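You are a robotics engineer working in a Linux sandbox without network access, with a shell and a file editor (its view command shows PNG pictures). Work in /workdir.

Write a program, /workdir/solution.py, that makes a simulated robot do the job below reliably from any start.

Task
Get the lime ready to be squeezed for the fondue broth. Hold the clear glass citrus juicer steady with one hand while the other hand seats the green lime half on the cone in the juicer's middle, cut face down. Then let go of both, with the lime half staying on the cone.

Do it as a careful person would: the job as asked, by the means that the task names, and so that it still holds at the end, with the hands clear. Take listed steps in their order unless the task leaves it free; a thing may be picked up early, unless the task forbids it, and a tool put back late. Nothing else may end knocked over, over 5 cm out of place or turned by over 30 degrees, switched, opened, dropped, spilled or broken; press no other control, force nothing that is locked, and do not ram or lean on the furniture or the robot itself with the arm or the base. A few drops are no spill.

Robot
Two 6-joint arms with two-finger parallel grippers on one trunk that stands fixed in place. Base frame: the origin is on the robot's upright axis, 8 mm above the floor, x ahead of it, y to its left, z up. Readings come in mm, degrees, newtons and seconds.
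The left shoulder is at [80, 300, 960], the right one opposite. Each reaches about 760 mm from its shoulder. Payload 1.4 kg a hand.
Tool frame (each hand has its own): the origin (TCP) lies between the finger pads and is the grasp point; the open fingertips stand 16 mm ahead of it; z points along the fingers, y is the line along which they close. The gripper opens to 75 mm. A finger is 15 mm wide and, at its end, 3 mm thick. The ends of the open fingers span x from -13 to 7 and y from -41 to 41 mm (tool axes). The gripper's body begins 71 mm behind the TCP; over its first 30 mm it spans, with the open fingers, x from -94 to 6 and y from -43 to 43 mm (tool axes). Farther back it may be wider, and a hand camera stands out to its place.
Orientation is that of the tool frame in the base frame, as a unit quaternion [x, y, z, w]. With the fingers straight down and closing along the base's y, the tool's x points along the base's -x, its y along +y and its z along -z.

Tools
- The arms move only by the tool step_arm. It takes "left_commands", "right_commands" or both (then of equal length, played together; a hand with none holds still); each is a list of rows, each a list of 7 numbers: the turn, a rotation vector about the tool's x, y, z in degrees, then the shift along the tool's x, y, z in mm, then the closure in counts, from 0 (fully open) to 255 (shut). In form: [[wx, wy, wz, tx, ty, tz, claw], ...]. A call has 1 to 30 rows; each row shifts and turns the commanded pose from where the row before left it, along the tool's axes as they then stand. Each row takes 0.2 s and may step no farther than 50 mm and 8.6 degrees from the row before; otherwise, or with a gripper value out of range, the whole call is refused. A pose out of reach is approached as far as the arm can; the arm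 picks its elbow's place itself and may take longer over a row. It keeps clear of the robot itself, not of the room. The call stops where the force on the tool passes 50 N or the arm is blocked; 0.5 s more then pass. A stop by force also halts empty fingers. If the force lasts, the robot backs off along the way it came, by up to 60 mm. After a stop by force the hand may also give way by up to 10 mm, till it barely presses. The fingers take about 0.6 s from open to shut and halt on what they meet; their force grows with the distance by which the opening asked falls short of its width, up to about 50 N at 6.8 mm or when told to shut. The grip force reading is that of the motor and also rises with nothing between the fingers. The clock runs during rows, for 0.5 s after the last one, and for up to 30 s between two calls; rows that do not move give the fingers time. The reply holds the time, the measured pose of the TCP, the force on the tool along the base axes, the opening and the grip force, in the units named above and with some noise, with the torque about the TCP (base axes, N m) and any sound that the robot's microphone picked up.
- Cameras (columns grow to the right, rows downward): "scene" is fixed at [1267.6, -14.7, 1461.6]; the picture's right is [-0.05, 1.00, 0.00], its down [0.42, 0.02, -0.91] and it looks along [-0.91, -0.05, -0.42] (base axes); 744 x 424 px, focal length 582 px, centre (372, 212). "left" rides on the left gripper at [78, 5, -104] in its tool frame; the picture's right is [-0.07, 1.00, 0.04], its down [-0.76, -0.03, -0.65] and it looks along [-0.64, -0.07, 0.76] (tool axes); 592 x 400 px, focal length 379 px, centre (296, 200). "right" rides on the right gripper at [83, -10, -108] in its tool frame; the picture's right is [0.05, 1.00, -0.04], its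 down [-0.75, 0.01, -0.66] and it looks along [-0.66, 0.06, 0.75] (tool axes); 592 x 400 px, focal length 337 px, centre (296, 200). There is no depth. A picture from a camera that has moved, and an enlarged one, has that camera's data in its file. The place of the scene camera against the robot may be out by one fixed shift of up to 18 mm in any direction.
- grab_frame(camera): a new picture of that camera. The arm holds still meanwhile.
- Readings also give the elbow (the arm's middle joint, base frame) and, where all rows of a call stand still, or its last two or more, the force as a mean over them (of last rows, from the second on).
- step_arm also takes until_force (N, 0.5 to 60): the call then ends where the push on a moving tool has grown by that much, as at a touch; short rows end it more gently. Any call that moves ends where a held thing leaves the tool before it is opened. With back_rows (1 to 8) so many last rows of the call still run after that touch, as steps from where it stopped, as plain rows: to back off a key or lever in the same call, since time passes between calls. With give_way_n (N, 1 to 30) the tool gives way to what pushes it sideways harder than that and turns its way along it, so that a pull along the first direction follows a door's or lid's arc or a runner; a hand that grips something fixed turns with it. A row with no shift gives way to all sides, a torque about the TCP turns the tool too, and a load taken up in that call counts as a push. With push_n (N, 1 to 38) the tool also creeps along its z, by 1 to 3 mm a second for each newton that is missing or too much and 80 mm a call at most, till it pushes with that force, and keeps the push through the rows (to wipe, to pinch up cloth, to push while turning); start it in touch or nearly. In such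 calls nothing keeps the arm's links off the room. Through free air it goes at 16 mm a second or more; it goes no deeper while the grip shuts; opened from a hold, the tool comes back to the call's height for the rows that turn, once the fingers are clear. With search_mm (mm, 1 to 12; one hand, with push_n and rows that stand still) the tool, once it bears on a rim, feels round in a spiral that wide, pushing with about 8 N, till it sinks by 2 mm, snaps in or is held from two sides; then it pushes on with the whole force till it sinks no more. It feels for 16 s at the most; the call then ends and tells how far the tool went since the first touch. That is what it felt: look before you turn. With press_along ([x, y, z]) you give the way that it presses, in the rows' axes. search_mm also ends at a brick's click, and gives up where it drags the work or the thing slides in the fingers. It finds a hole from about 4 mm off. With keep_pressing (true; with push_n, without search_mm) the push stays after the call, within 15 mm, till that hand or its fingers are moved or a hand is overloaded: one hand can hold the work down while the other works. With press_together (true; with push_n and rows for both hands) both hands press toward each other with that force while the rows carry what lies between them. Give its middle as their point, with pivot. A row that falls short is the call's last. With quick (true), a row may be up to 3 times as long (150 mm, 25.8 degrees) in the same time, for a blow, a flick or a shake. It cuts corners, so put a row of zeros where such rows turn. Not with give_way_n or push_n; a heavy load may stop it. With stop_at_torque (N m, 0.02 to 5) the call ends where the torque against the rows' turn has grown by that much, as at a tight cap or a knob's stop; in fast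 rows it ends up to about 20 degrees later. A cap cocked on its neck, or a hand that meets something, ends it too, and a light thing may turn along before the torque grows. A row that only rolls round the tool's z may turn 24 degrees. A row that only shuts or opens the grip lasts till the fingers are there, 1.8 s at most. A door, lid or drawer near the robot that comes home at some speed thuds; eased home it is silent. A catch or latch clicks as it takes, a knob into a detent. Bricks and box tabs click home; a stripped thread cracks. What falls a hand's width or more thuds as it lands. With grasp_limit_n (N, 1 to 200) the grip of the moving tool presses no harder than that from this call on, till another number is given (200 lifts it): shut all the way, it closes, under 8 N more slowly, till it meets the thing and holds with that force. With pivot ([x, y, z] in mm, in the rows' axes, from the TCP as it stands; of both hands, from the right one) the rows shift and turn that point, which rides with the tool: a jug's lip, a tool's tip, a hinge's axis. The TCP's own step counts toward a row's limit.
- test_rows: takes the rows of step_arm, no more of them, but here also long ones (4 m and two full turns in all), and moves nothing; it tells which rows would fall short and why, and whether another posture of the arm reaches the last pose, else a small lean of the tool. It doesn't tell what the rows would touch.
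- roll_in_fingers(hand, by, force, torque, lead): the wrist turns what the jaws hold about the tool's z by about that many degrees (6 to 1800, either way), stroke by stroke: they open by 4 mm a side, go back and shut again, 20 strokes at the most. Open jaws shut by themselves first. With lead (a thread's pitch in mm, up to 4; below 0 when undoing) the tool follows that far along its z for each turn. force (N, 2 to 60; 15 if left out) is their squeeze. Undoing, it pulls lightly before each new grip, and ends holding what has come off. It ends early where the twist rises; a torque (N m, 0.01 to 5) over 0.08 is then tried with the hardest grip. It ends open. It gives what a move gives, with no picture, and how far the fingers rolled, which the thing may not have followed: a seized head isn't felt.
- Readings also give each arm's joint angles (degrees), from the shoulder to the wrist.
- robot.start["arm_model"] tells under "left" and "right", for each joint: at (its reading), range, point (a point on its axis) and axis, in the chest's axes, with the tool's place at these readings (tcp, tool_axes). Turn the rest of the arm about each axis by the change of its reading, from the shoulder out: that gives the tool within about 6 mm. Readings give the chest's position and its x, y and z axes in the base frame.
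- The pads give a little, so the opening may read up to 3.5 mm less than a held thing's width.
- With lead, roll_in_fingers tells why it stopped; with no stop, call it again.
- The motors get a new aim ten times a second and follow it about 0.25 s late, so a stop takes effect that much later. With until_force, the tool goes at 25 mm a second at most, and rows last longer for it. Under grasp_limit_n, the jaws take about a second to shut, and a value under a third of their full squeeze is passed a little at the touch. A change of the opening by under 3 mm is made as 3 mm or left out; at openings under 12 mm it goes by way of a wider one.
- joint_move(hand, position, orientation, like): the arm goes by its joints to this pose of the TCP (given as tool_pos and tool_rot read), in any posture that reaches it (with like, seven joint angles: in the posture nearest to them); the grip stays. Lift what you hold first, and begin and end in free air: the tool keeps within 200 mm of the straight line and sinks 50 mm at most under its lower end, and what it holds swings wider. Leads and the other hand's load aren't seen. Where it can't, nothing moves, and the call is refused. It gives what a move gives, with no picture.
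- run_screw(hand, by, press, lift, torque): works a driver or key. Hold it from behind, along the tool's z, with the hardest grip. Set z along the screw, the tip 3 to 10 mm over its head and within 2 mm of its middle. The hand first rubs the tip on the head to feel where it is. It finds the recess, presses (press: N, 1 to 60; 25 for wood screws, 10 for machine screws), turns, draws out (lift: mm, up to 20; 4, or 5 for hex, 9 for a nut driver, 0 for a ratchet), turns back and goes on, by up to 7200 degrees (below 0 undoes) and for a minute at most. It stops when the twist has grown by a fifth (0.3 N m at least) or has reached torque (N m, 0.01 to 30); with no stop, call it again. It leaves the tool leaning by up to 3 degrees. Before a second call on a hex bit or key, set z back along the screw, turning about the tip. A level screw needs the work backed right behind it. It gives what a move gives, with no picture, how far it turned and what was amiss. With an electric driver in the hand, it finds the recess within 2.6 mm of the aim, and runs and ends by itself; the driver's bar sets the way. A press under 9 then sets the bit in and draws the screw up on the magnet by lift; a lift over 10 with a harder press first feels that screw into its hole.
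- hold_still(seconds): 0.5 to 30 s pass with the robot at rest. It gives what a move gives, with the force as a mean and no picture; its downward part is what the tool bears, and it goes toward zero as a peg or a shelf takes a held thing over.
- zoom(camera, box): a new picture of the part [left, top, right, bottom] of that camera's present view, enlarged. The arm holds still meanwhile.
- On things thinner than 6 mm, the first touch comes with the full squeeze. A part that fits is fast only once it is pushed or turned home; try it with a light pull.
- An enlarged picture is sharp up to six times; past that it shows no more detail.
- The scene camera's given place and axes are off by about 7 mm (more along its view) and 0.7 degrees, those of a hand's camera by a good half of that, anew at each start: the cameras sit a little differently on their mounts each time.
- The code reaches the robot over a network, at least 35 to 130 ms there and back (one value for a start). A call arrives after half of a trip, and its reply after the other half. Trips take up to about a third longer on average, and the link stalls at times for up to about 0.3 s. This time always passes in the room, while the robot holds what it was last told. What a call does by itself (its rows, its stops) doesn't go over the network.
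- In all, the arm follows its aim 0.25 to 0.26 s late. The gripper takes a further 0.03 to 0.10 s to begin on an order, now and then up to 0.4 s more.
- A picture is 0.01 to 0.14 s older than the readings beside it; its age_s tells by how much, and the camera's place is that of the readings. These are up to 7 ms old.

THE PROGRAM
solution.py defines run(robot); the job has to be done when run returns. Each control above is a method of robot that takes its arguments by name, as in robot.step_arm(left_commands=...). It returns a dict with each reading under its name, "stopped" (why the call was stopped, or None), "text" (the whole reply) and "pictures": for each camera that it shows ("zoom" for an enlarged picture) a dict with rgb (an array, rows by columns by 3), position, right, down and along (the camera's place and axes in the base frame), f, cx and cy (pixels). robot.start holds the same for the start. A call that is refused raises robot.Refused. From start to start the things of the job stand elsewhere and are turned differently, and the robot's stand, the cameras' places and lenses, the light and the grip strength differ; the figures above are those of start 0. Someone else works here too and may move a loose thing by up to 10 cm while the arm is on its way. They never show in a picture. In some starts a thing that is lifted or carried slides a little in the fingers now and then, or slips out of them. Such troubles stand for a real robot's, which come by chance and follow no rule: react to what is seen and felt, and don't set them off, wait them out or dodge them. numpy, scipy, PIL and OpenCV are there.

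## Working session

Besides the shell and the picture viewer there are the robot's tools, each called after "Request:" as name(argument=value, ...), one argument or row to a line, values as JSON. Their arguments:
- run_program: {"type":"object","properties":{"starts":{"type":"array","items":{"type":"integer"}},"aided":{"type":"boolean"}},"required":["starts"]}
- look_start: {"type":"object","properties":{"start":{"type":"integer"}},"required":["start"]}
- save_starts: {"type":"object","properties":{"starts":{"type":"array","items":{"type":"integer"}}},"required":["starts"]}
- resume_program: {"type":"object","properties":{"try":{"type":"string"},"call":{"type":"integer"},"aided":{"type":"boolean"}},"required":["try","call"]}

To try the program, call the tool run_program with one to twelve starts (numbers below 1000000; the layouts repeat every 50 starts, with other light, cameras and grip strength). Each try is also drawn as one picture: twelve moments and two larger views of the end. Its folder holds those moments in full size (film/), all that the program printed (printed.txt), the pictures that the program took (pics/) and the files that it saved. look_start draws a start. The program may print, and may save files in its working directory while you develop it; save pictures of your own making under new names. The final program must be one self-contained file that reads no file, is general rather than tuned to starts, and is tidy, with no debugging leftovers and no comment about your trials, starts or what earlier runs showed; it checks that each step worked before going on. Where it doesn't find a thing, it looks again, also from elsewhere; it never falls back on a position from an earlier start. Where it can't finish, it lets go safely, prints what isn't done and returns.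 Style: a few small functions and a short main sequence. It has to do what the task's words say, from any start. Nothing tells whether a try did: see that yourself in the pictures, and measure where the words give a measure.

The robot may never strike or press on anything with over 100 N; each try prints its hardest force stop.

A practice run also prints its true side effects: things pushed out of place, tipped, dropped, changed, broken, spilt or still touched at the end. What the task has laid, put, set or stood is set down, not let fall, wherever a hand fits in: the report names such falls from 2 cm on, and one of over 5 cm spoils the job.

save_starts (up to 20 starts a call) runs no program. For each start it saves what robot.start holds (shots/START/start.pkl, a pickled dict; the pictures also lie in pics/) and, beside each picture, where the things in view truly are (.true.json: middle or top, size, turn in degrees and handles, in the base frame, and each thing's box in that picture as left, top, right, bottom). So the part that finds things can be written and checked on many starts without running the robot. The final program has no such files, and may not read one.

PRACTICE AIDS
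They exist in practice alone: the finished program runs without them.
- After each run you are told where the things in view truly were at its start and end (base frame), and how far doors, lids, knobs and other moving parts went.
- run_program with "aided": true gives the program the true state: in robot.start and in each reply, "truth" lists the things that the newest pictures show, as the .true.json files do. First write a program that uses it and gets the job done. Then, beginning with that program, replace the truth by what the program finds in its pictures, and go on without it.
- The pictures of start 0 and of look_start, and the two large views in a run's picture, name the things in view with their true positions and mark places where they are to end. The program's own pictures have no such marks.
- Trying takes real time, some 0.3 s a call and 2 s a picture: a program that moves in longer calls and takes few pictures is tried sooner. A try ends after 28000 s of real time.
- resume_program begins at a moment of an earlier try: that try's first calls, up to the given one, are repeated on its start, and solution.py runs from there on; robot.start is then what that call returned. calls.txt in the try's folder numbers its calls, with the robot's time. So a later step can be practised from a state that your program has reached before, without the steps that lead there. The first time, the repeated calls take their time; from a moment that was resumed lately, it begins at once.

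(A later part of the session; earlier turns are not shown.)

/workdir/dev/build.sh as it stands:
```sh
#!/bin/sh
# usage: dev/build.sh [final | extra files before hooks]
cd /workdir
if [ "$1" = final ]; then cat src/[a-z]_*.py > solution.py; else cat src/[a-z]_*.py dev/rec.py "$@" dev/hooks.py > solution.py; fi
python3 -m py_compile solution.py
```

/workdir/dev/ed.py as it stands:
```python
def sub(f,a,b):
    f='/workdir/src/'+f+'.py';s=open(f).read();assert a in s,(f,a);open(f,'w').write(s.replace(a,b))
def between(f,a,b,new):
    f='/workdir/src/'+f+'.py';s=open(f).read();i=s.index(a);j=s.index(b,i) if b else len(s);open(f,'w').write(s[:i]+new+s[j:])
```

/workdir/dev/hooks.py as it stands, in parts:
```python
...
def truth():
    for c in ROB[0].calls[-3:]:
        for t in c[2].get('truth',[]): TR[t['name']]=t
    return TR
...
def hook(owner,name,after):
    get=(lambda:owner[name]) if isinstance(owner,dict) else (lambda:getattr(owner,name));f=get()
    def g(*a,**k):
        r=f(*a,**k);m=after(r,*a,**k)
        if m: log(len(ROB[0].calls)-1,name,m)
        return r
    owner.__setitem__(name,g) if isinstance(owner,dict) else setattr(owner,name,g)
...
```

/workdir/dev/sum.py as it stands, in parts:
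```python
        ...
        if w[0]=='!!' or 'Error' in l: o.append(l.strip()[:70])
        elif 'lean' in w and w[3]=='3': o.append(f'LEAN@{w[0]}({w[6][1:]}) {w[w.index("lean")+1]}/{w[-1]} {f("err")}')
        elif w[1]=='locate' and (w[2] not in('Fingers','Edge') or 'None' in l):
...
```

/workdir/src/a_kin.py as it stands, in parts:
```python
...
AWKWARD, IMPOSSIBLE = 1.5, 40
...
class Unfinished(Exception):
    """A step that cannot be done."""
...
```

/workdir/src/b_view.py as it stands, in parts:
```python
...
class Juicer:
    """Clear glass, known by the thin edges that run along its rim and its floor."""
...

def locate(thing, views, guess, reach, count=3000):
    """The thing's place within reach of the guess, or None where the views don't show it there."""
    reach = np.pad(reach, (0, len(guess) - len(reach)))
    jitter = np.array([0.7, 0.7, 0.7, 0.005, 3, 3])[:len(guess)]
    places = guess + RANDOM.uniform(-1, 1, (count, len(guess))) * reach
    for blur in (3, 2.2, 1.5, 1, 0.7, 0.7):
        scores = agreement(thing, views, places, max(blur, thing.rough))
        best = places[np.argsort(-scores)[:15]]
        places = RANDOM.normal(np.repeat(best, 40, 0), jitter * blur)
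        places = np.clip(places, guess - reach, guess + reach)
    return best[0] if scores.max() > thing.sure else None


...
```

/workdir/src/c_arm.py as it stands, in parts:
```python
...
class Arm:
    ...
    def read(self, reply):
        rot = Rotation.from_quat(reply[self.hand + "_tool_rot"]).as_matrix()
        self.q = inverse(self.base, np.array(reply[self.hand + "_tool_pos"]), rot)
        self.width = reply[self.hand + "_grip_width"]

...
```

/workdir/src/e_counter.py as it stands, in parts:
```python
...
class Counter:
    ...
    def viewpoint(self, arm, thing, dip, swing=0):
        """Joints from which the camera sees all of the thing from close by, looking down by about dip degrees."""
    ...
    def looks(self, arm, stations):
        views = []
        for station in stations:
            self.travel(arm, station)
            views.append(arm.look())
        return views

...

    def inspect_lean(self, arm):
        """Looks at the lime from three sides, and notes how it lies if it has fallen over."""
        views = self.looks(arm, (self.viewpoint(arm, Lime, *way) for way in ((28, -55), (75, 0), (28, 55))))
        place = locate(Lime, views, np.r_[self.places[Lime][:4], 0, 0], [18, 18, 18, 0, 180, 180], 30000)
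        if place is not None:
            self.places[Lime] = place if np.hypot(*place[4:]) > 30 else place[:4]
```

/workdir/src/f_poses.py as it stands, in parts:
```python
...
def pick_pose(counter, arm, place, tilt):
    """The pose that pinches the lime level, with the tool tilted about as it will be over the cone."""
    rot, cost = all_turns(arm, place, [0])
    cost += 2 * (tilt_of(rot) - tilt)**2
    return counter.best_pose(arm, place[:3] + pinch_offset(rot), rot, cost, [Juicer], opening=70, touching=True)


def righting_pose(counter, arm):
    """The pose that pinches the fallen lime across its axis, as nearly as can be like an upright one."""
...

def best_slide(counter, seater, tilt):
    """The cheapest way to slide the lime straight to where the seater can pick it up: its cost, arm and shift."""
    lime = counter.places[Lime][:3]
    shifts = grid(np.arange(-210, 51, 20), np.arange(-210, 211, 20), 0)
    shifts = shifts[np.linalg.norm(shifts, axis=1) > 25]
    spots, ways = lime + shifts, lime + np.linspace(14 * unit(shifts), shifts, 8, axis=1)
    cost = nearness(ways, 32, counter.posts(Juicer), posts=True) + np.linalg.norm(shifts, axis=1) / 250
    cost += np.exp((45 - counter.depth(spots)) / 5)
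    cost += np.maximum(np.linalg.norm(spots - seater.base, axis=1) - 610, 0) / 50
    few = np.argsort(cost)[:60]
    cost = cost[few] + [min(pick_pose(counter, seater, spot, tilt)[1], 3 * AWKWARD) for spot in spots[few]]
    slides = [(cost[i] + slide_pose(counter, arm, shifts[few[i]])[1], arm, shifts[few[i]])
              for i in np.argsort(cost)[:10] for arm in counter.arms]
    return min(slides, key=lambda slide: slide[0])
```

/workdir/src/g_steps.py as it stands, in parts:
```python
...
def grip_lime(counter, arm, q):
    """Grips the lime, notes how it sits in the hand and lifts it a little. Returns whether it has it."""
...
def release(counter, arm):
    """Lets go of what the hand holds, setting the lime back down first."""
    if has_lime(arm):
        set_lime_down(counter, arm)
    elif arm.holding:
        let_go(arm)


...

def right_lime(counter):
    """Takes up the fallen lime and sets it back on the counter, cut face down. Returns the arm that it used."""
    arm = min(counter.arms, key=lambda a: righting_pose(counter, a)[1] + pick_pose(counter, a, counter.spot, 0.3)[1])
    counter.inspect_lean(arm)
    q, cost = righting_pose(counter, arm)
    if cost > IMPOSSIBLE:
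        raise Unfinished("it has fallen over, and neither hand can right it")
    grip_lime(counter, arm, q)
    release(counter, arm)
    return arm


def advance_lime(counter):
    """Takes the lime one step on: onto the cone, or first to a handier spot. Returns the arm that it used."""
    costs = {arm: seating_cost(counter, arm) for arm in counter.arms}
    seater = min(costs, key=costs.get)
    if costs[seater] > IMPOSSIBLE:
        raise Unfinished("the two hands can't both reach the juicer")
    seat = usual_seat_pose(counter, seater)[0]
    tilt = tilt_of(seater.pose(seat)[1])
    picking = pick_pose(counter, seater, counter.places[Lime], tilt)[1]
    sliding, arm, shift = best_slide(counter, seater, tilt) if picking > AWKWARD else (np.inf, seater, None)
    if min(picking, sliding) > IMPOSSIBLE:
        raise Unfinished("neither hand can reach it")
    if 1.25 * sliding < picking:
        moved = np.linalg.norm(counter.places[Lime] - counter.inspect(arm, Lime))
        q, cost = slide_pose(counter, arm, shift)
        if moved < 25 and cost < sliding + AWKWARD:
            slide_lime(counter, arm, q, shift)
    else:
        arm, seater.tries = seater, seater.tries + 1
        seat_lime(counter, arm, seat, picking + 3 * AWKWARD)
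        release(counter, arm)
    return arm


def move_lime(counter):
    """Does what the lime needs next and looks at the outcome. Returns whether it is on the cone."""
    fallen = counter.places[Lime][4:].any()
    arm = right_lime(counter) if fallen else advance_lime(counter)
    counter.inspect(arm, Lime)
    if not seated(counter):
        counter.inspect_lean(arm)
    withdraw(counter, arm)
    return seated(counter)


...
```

Request:
run_program(
  starts=[53,61,62,21],
  aided=true,
)

```text
start 53: the program ran to its end; ended at 691 s after 378 calls; force stops 0; side effects: none; picture: runs/038_start53/film.png
truly, at the start (base frame, mm): glass citrus juicer middle [550.0, 104.0, 895.0], turned -23.0 degrees; lime half middle [529.0, -63.0, 886.0], turned 60.0 degrees; juicer cone top [546.0, 95.0, 898.0], turned 116.0 degrees; four zone key middle [475.0, 391.0, 875.0], slid to -0.0 (shut 0.0, open 1.0); three zone key middle [470.0, 434.0, 875.0], slid to -0.0 (shut 0.0, open 1.0); two zone key middle [466.0, 478.0, 875.0], slid to -0.0 (shut 0.0, open 1.0); one zone key middle [461.0, 521.0, 875.0], slid to -0.0 (shut 0.0, open 1.0); wooden spoon middle [642.0, -389.0, 878.0], turned 0.0 degrees; washing-up liquid bottle middle [699.0, -124.0, 978.0], turned -6.0 degrees; top utensil unit drawer middle [664.0, 64.0, 753.0], slid to 0.0 (shut 0.0, open 459.0); spring onion middle [759.0, 141.0, 900.0], turned -84.0 degrees; lid middle [699.0, -124.0, 1081.0], turned -6.0 degrees; store cupboard door middle [528.0, -475.0, 493.0], turned to 0.0 degrees (shut 0.0, open 108.0)
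truly, at the end (base frame, mm): glass citrus juicer middle [557.0, 111.0, 895.0], turned -28.0 degrees; lime half middle [517.0, 105.0, 909.0], turned -169.0 degrees; juicer cone top [552.0, 103.0, 898.0], turned 111.0 degrees; lid middle [699.0, -124.0, 1081.0], turned -6.0 degrees; four zone key middle [475.0, 391.0, 875.0], slid to -0.0 (shut 0.0, open 1.0); three zone key middle [470.0, 434.0, 875.0], slid to -0.0 (shut 0.0, open 1.0); two zone key middle [466.0, 478.0, 875.0], slid to -0.0 (shut 0.0, open 1.0); one zone key middle [461.0, 521.0, 875.0], slid to -0.0 (shut 0.0, open 1.0); wooden spoon middle [642.0, -389.0, 878.0], turned 0.0 degrees
truly, parts that move: four zone key slides from 0 (shut) to 1 (open) mm: -0 at the start, -0 to -0 on the way, -0 at the end; three zone key slides from 0 (shut) to 1 (open) mm: -0 at the start, -0 to -0 on the way, -0 at the end; two zone key slides from 0 (shut) to 1 (open) mm: -0 at the start, -0 to -0 on the way, -0 at the end; one zone key slides from 0 (shut) to 1 (open) mm: -0 at the start, -0 to -0 on the way, -0 at the end; top utensil unit drawer slides from 0 (shut) to 459 (open) mm: 0 at the start, 0 to 0 on the way, 0 at the end; store cupboard door turns from 0 (shut) to 108 (open) degrees: 0 at the start, 0 to 0 on the way, 0 at the end; spring onion leaf turns from -70 (shut) to 70 (open) degrees: 0 at the start, 0 to 0 on the way, 0 at the end; spring onion leaf turns from -70 (shut) to 70 (open) degrees: 0 at the start, 0 to 0 on the way, 0 at the end
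0 tilt 0
1 tilt 0
2 tilt 36

start 61: the program ran to its end; ended at 621 s after 352 calls; force stops 0; side effects: none; picture: runs/038_start61/film.png
truly, at the start (base frame, mm): glass citrus juicer middle [481.0, 152.0, 858.0], turned -85.0 degrees; lime half middle [516.0, -56.0, 849.0], turned -72.0 degrees; juicer cone top [472.0, 151.0, 861.0], turned 54.0 degrees; four zone key middle [377.0, 377.0, 839.0], slid to -0.0 (shut 0.0, open 1.0); three zone key middle [377.0, 419.0, 839.0], slid to -0.0 (shut 0.0, open 1.0); wooden spoon middle [471.0, -390.0, 841.0], turned -5.0 degrees; two zone key middle [376.0, 461.0, 839.0], slid to -0.0 (shut 0.0, open 1.0); one zone key middle [375.0, 504.0, 839.0], slid to -0.0 (shut 0.0, open 1.0); lemongrass stalk middle [632.0, -238.0, 839.0], turned -1.0 degrees; lemongrass stalk middle [637.0, -196.0, 839.0], turned -4.0 degrees; plus key middle [374.0, 568.0, 839.0], slid to -0.0 (shut 0.0, open 1.0); spring onion middle [647.0, 112.0, 863.0], turned -89.0 degrees; teaspoon middle [707.0, 199.0, 862.0], turned -8.0 degrees; spring onion middle [685.0, 94.0, 863.0], turned -89.0 degrees; oak chopping board middle [762.0, 43.0, 845.0], turned -89.0 degrees
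truly, at the end (base frame, mm): glass citrus juicer middle [489.0, 151.0, 858.0], turned -83.0 degrees; lime half middle [550.0, -102.0, 849.0], turned -121.0 degrees; juicer cone top [480.0, 150.0, 861.0], turned 56.0 degrees; four zone key middle [377.0, 377.0, 839.0], slid to -0.0 (shut 0.0, open 1.0); three zone key middle [377.0, 419.0, 839.0], slid to -0.0 (shut 0.0, open 1.0); wooden spoon middle [471.0, -390.0, 841.0], turned -5.0 degrees; two zone key middle [376.0, 461.0, 839.0], slid to -0.0 (shut 0.0, open 1.0); one zone key middle [375.0, 504.0, 839.0], slid to -0.0 (shut 0.0, open 1.0)
truly, parts that move: four zone key slides from 0 (shut) to 1 (open) mm: -0 at the start, -0 to -0 on the way, -0 at the end; three zone key slides from 0 (shut) to 1 (open) mm: -0 at the start, -0 to -0 on the way, -0 at the end; two zone key slides from 0 (shut) to 1 (open) mm: -0 at the start, -0 to -0 on the way, -0 at the end; one zone key slides from 0 (shut) to 1 (open) mm: -0 at the start, -0 to -0 on the way, -0 at the end; plus key slides from 0 (shut) to 1 (open) mm: -0 at the start, -0 to -0 on the way, -0 at the end; top utensil unit drawer slides from 0 (shut) to 445 (open) mm: 0 at the start, 0 to 0 on the way, 0 at the end; spring onion leaf turns from -70 (shut) to 70 (open) degrees: 0 at the start, 0 to 0 on the way, 0 at the end; spring onion leaf turns from -70 (shut) to 70 (open) degrees: 0 at the start, 0 to 0 on the way, 0 at the end
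0 tilt 0
1 tilt 0
2 tilt 0

start 62: the program ran to its end; ended at 380 s after 230 calls; force stops 0; side effects: lime half tipped; picture: runs/038_start62/film.png
truly, at the start (base frame, mm): glass citrus juicer middle [483.0, 48.0, 888.0], turned 60.0 degrees; lime half middle [462.0, -195.0, 879.0], turned -173.0 degrees; juicer cone top [491.0, 43.0, 891.0], turned -161.0 degrees; wooden spoon middle [483.0, -356.0, 871.0], turned -16.0 degrees; soy sauce bottle middle [576.0, 219.0, 953.0], turned 103.0 degrees; lemongrass stalk middle [612.0, -190.0, 869.0], turned 6.0 degrees; lid middle [576.0, 219.0, 1037.0], turned 103.0 degrees; lemongrass stalk middle [629.0, -253.0, 869.0], turned 23.0 degrees; fondue pot middle [495.0, -590.0, 914.0], turned -71.0 degrees; small garnish bowl middle [660.0, -320.0, 882.0], turned -91.0 degrees; top utensil unit drawer middle [552.0, 65.0, 749.0], slid to 0.0 (shut 0.0, open 452.0); spring onion middle [668.0, 125.0, 893.0], turned -91.0 degrees; store cupboard door middle [357.0, -447.0, 492.0], turned to 0.0 degrees (shut 0.0, open 108.0); second utensil unit drawer middle [552.0, 65.0, 612.0], slid to 0.0 (shut 0.0, open 452.0); spring onion middle [706.0, 106.0, 893.0], turned -91.0 degrees
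truly, at the end (base frame, mm): glass citrus juicer middle [483.0, 48.0, 888.0], turned 60.0 degrees; lime half middle [500.0, -217.0, 880.0], turned 44.0 degrees; juicer cone top [491.0, 43.0, 891.0], turned -161.0 degrees; lid middle [576.0, 219.0, 1037.0], turned 103.0 degrees; soy sauce bottle middle [576.0, 219.0, 953.0], turned 103.0 degrees; wooden spoon middle [483.0, -356.0, 871.0], turned -16.0 degrees; fondue pot middle [495.0, -590.0, 914.0], turned -71.0 degrees
truly, parts that move: top utensil unit drawer slides from 0 (shut) to 452 (open) mm: 0 at the start, 0 to 0 on the way, 0 at the end; store cupboard door turns from 0 (shut) to 108 (open) degrees: 0 at the start, 0 to 0 on the way, 0 at the end; second utensil unit drawer slides from 0 (shut) to 452 (open) mm: 0 at the start, 0 to 0 on the way, 0 at the end; spring onion leaf turns from -70 (shut) to 70 (open) degrees: 0 at the start, 0 to 0 on the way, 0 at the end; spring onion leaf turns from -70 (shut) to 70 (open) degrees: 0 at the start, 0 to 0 on the way, 0 at the end; spring onion leaf turns from -70 (shut) to 70 (open) degrees: -0 at the start, -0 to -0 on the way, -0 at the end; spring onion leaf turns from -70 (shut) to 70 (open) degrees: 0 at the start, 0 to 0 on the way, 0 at the end; spring onion leaf turns from -70 (shut) to 70 (open) degrees: 0 at the start, 0 to 0 on the way, 0 at the end
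the lime half can't be made out from close by

start 21: the program ran to its end; ended at 696 s after 384 calls; force stops 0; side effects: none; picture: runs/038_start21/film.png
truly, at the start (base frame, mm): glass citrus juicer middle [583.0, 41.0, 973.0], turned 20.0 degrees; lime half middle [507.0, -179.0, 963.0], turned 32.0 degrees; juicer cone top [586.0, 32.0, 976.0], turned 159.0 degrees; funnel middle [629.0, -378.0, 1017.0], turned -129.0 degrees; wooden spoon middle [651.0, -520.0, 955.0], turned 0.0 degrees
truly, at the end (base frame, mm): glass citrus juicer middle [589.0, 47.0, 973.0], turned 18.0 degrees; lime half middle [587.0, -59.0, 963.0], turned -27.0 degrees; juicer cone top [592.0, 37.0, 976.0], turned 157.0 degrees; funnel middle [629.0, -378.0, 1017.0], turned -129.0 degrees
truly, parts that move: four zone key slides from 0 (shut) to 2 (open) mm: -0 at the start, -0 to -0 on the way, -0 at the end; three zone key slides from 0 (shut) to 2 (open) mm: -0 at the start, -0 to -0 on the way, -0 at the end; two zone key slides from 0 (shut) to 2 (open) mm: -0 at the start, -0 to -0 on the way, -0 at the end; one zone key slides from 0 (shut) to 2 (open) mm: -0 at the start, -0 to -0 on the way, -0 at the end; plus key slides from 0 (shut) to 2 (open) mm: -0 at the start, -0 to -0 on the way, -0 at the end; top utensil unit drawer slides from 0 (shut) to 494 (open) mm: 0 at the start, 0 to 0 on the way, 0 at the end; spring onion leaf turns from -70 (shut) to 70 (open) degrees: 0 at the start, 0 to 0 on the way, 0 at the end; spring onion leaf turns from -70 (shut) to 70 (open) degrees: 0 at the start, 0 to 0 on the way, 0 at the end
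0 tilt 0
1 tilt 0
2 tilt 0
```

```bash
cd /workdir && python3 dev/sum.py 038
```

```text
== 038_start21 
  SHUT@97 r c0.01 t46 s0 w48.7 tcp-L 3,0,12 at -81,-207,0; OPEN@101 r c0.01 t46 s0 -25,35,68 Jt0; L2@115 None; LEAN@143(.68) 32/36 1,1,2; LEAN@153(.75) 33/36 2,0,0; over -23,29,24 t36; 
  SHUT@160 r c0.56 t42 s25 w49.3 tcp-L -2,-1,15 at -25,27,24; !! 163 step_arm {'stopped': 'stopped in row 1 (right hand): the held t; OPEN@164 w9.3 F0.0 Jt0; L2(.52) 3,6,11; LEAN@182(.68) 104/99 6,1,2; LEAN@192(.65) 108/99 3,2,5; over 2,33,20 t99; 
  SHUT@201 r c2.49 t40 s37 w49.6 tcp-L 0,5,26 at 5,34,22; OPEN@213 r c5.22 t62 s-9 -80,-212,6 Jt0; LEAN@230(.76) 135/0 4,3,-11; LEAN@240(.84) 1/0 0,0,-1; 
  SHUT@247 r c0.00 t40 s0 w48.4 tcp-L 0,-1,13 at -81,-209,0; OPEN@256 r c0.00 t40 s0 -83,-211,0 Jt0; LEAN@273(.83) 5/0 2,0,-4; 
  SHUT@293 r c0.01 t44 s0 w47.1 tcp-L 5,-2,12 at -85,-206,0; !! 296 step_arm {'stopped': 'stopped in row 15 (right hand): the held ; OPEN@297 w17.7 F0.0 Jt0; L2@311 None; LEAN@339(.87) 4/0 1,0,0; settle@361 -2,1,-4; 
  SHUT@363 r c0.85 t48 s0 w49.0 tcp-L 0,-1,16 at -6,-92,0; !! 365 step_arm {'stopped': 'stopped in row 6 (right hand): the held t; OPEN@366 w18.3 F0.1 Jt0; LEAN@383(.86) 1/0 1,0,-2
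== 038_start53 handle 131; 
  SHUT@96 l c0.00 t42 s0 w44.0 tcp-L 4,0,17 at -16,-158,0; OPEN@100 l c0.00 t42 s0 -34,14,60 Jt0; L2@114 None; LEAN@142(.83) 31/36 0,3,1; LEAN@152(.78) 56/36 -7,2,-2; settle@161 2,2,6; over -32,16,24 t36; 
  SHUT@163 r c0.98 t36 s31 w45.1 tcp-L -14,-1,13 at -32,14,24; OPEN@173 r c0.44 t60 s-4 -10,-158,8 Jt0; L2(.92) -5,1,-8; LEAN@191(.79) 7/0 -4,0,-5; 
  SHUT@212 l c0.00 t40 s0 w45.6 tcp-L 0,1,17 at -6,-156,0; OPEN@216 l c0.00 t42 s0 9,-22,64 Jt0; L2@230 None; L4(.78) -2,14,17; L2(.62) 2,9,9; LEAN@259(.70) 109/108 2,4,5; LEAN@270(.69) 108/108 -7,4,4; settle@279 2,2,5; 
  SHUT@281 r c2.51 t24 s23 w45.7 tcp-L -8,10,25 at 15,-38,20; OPEN@291 r c10.44 t68 s-5 0,-154,14 Jt0; LEAN@308(.86) 4/0 -6,0,-5; 
  SHUT@330 l c0.01 t40 s0 w45.7 tcp-L 0,5,17 at -6,-160,0; OPEN@334 l c0.00 t42 s0 -43,3,64 Jt0; L2@348 None; LEAN@377(.74) 28/36 -1,2,2
== 038_start61 handle 114; handle 114; L1@93 None; L2@99 None; LEAN@126(.82) 2/0 2,-3,1; 
  SHUT@146 r c0.02 t42 s0 w40.9 tcp-L 5,0,16 at 94,-246,-1; OPEN@150 r c0.01 t46 s0 8,-50,65 Jt0; L2@164 None; L2(.53) 6,-6,12; LEAN@192(.68) 101/100 6,-5,8; LEAN@202(.73) 95/100 4,-3,4; over 0,-31,18 t100; 
  SHUT@210 l c1.86 t18 s-17 w44.3 tcp-L 3,-4,17 at 0,-30,18; OPEN@221 l c11.49 t54 s8 93,-244,10 Jt0; LEAN@238(.86) 6/0 4,0,-2; 
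  SHUT@258 r c0.02 t42 s0 w41.2 tcp-L 4,-1,16 at 84,-244,-1; OPEN@262 r c0.01 t46 s0 -33,-36,67 Jt0; L2@276 None; LEAN@304(.67) 30/37 2,-1,4; LEAN@314(.78) 30/37 0,-3,1; over -22,-26,21 t37; 
  SHUT@321 l c0.99 t32 s0 w40.9 tcp-L -2,-11,8 at -30,-17,23; OPEN@334 l c0.14 t38 s0 75,-243,11 Jt0; LEAN@351(.76) 8/0 6,0,0
== 038_start62 
  SHUT@97 l c0.00 t42 s0 w44.1 tcp-L 0,2,19 at -32,-241,0; OPEN@101 l c0.00 t42 s0 -29,-49,52 Jt0; L2@115 None; L4(.61) -4,4,16; L2(.53) -1,1,15; LEAN@142(.59) 201/157 -1,0,8; LEAN@152(.64) 164/157 -2,1,9; settle@161 2,-1,5; OPEN@172 w27.6 F5.3 Jt0; L2@180 None; L4(.47) 14,-1,-13; L2@198 None; L4(.46) 13,-1,-10; L2@216 None; L4(.46) 14,0,-13
```

```bash
cd /workdir && python3 - <<'E'
import sys;sys.path.insert(0,'dev')
from ed import *
sub('b_view','''def locate(thing, views, guess, reach, count=3000):
    """The thing's place within reach of the guess, or None where the views don't show it there."""
''','''def best_fit(thing, views, guess, reach, count):
    """The place within reach of the guess where the thing fits the views best, and how well it fits there."""
''')
sub('b_view','''    return best[0] if scores.max() > thing.sure else None
''','''    return best[0], scores.max()


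def locate(thing, views, guess, reach, count=3000):
    """The thing's place within reach of the guess, or None where the views don't show it there."""
    place, score = best_fit(thing, views, guess, reach, count)
    return place if score > thing.sure else None
''')
between('e_counter','    def inspect_lean',None,'''    def inspect_lean(self, arm):
        """Looks at the lime from three sides, and notes how it lies if it has fallen over or into the juicer's dish."""
        views = self.looks(arm, (self.viewpoint(arm, Lime, *way) for way in ((28, -55), (75, 0), (28, 55))))
        upright, reach = self.places[Lime][:4], [18, 18, 18, 0, 180, 180]
        leaning, score = best_fit(Lime, views, np.r_[upright, 0, 0], reach, 30000)
        over = np.hypot(*leaning[4:]) > 45 and score > best_fit(Lime, views, upright, reach[:4], 6000)[1] + 0.06
        in_dish = np.linalg.norm(leaning[:2] - self.places[Juicer][:2]) < Juicer.rim_radius
        self.places[Lime] = leaning if over or in_dish else upright
''')
between('g_steps','def right_lime','def advance_lime','''def fallen(counter):
    return counter.places[Lime][4:].any()


def right_lime(counter):
    """Takes up the fallen lime and sets it back on the counter, cut face down. Returns the arm that it used."""
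    arm = min(counter.arms, key=lambda arm: righting_cost(counter, arm))
    counter.inspect_lean(arm)
    if fallen(counter):
        q, cost = righting_pose(counter, arm)
        if cost > 4 * AWKWARD:
            raise Unfinished("it has fallen over, and neither hand can right it")
        grip_lime(counter, arm, q)
        release(counter, arm)
    return arm


''')
sub('g_steps','''    fallen = counter.places[Lime][4:].any()
    arm = right_lime(counter) if fallen else''','''    arm = right_lime(counter) if fallen(counter) else''')
sub('f_poses','def best_slide','''def righting_cost(counter, arm):
    return righting_pose(counter, arm)[1] + pick_pose(counter, arm, counter.spot, 0.3)[1]


def best_slide''')
s=open('/workdir/dev/hooks.py').read()
s+='''
hook(Counter,'inspect_lean',lambda r,c,arm:f"{np.hypot(*np.r_[c.places[Lime][4:],0,0][:2]):.0f}/{truth().get('lime half',{}).get('tilt')}")
'''
open('/workdir/dev/hooks.py','w').write(s)
s=open('/workdir/dev/sum.py').read()
s=s.replace("        elif 'lean' in w","        elif w[1]=='inspect_lean': o.append('lean '+w[2])\n        elif 'lean' in w")
open('/workdir/dev/sum.py','w').write(s)
E
grep -h righting_pose runs/038*/log.txt | cut -c1-70; dev/build.sh && OMP_NUM_THREADS=1 python3 dev/dry.py | tail -3
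```

```text
144 righting_pose left cost 0.41 tilt 34 slope 14 q4 12 q5 5
144 righting_pose right cost 0.62 tilt 44 slope 20 q4 -14 q5 46
153 righting_pose right cost 0.56 tilt 42 slope 25 q4 -13 q5 56
183 righting_pose left cost 2.41 tilt 38 slope 38 q4 23 q5 61
183 righting_pose right cost 2.56 tilt 40 slope 39 q4 -12 q5 115
192 righting_pose right cost 2.49 tilt 40 slope 37 q4 -4 q5 116
231 righting_pose left cost 33.42 tilt 40 slope -37 q4 -12 q5 -96
231 righting_pose right cost 10.40 tilt 34 slope -32 q4 -33 q5 -27
240 righting_pose right cost 0.00 tilt 40 slope -0 q4 0 q5 0
143 righting_pose left cost 0.67 tilt 24 slope 2 q4 2 q5 -2
143 righting_pose right cost 0.49 tilt 34 slope 16 q4 -8 q5 40
152 righting_pose right cost 0.98 tilt 36 slope 31 q4 13 q5 40
261 righting_pose left cost 2.39 tilt 32 slope 31 q4 22 q5 61
261 righting_pose right cost 2.17 tilt 26 slope 25 q4 -5 q5 113
270 righting_pose right cost 2.51 tilt 24 slope 23 q4 -5 q5 113
193 righting_pose left cost 1.93 tilt 16 slope -15 q4 -1 q5 -113
193 righting_pose right cost 3.16 tilt 34 slope -34 q4 -25 q5 -52
202 righting_pose left cost 1.86 tilt 18 slope -17 q4 -1 q5 -113
305 righting_pose left cost 0.37 tilt 30 slope -19 q4 -5 q5 -40
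305 righting_pose right cost 0.61 tilt 34 slope -11 q4 -22 q5 17
314 righting_pose left cost 0.99 tilt 32 slope -0 q4 -31 q5 59
143 righting_pose left cost 230.76 tilt 62 slope -56 q4 -62 q5 -23
143 righting_pose right cost 18.69 tilt 48 slope 44 q4 36 q5 58
152 righting_pose right cost 24.94 tilt 54 slope 49 q4 50 q5 32
The lime half sits on the cone.
cpu 43.765378003
```

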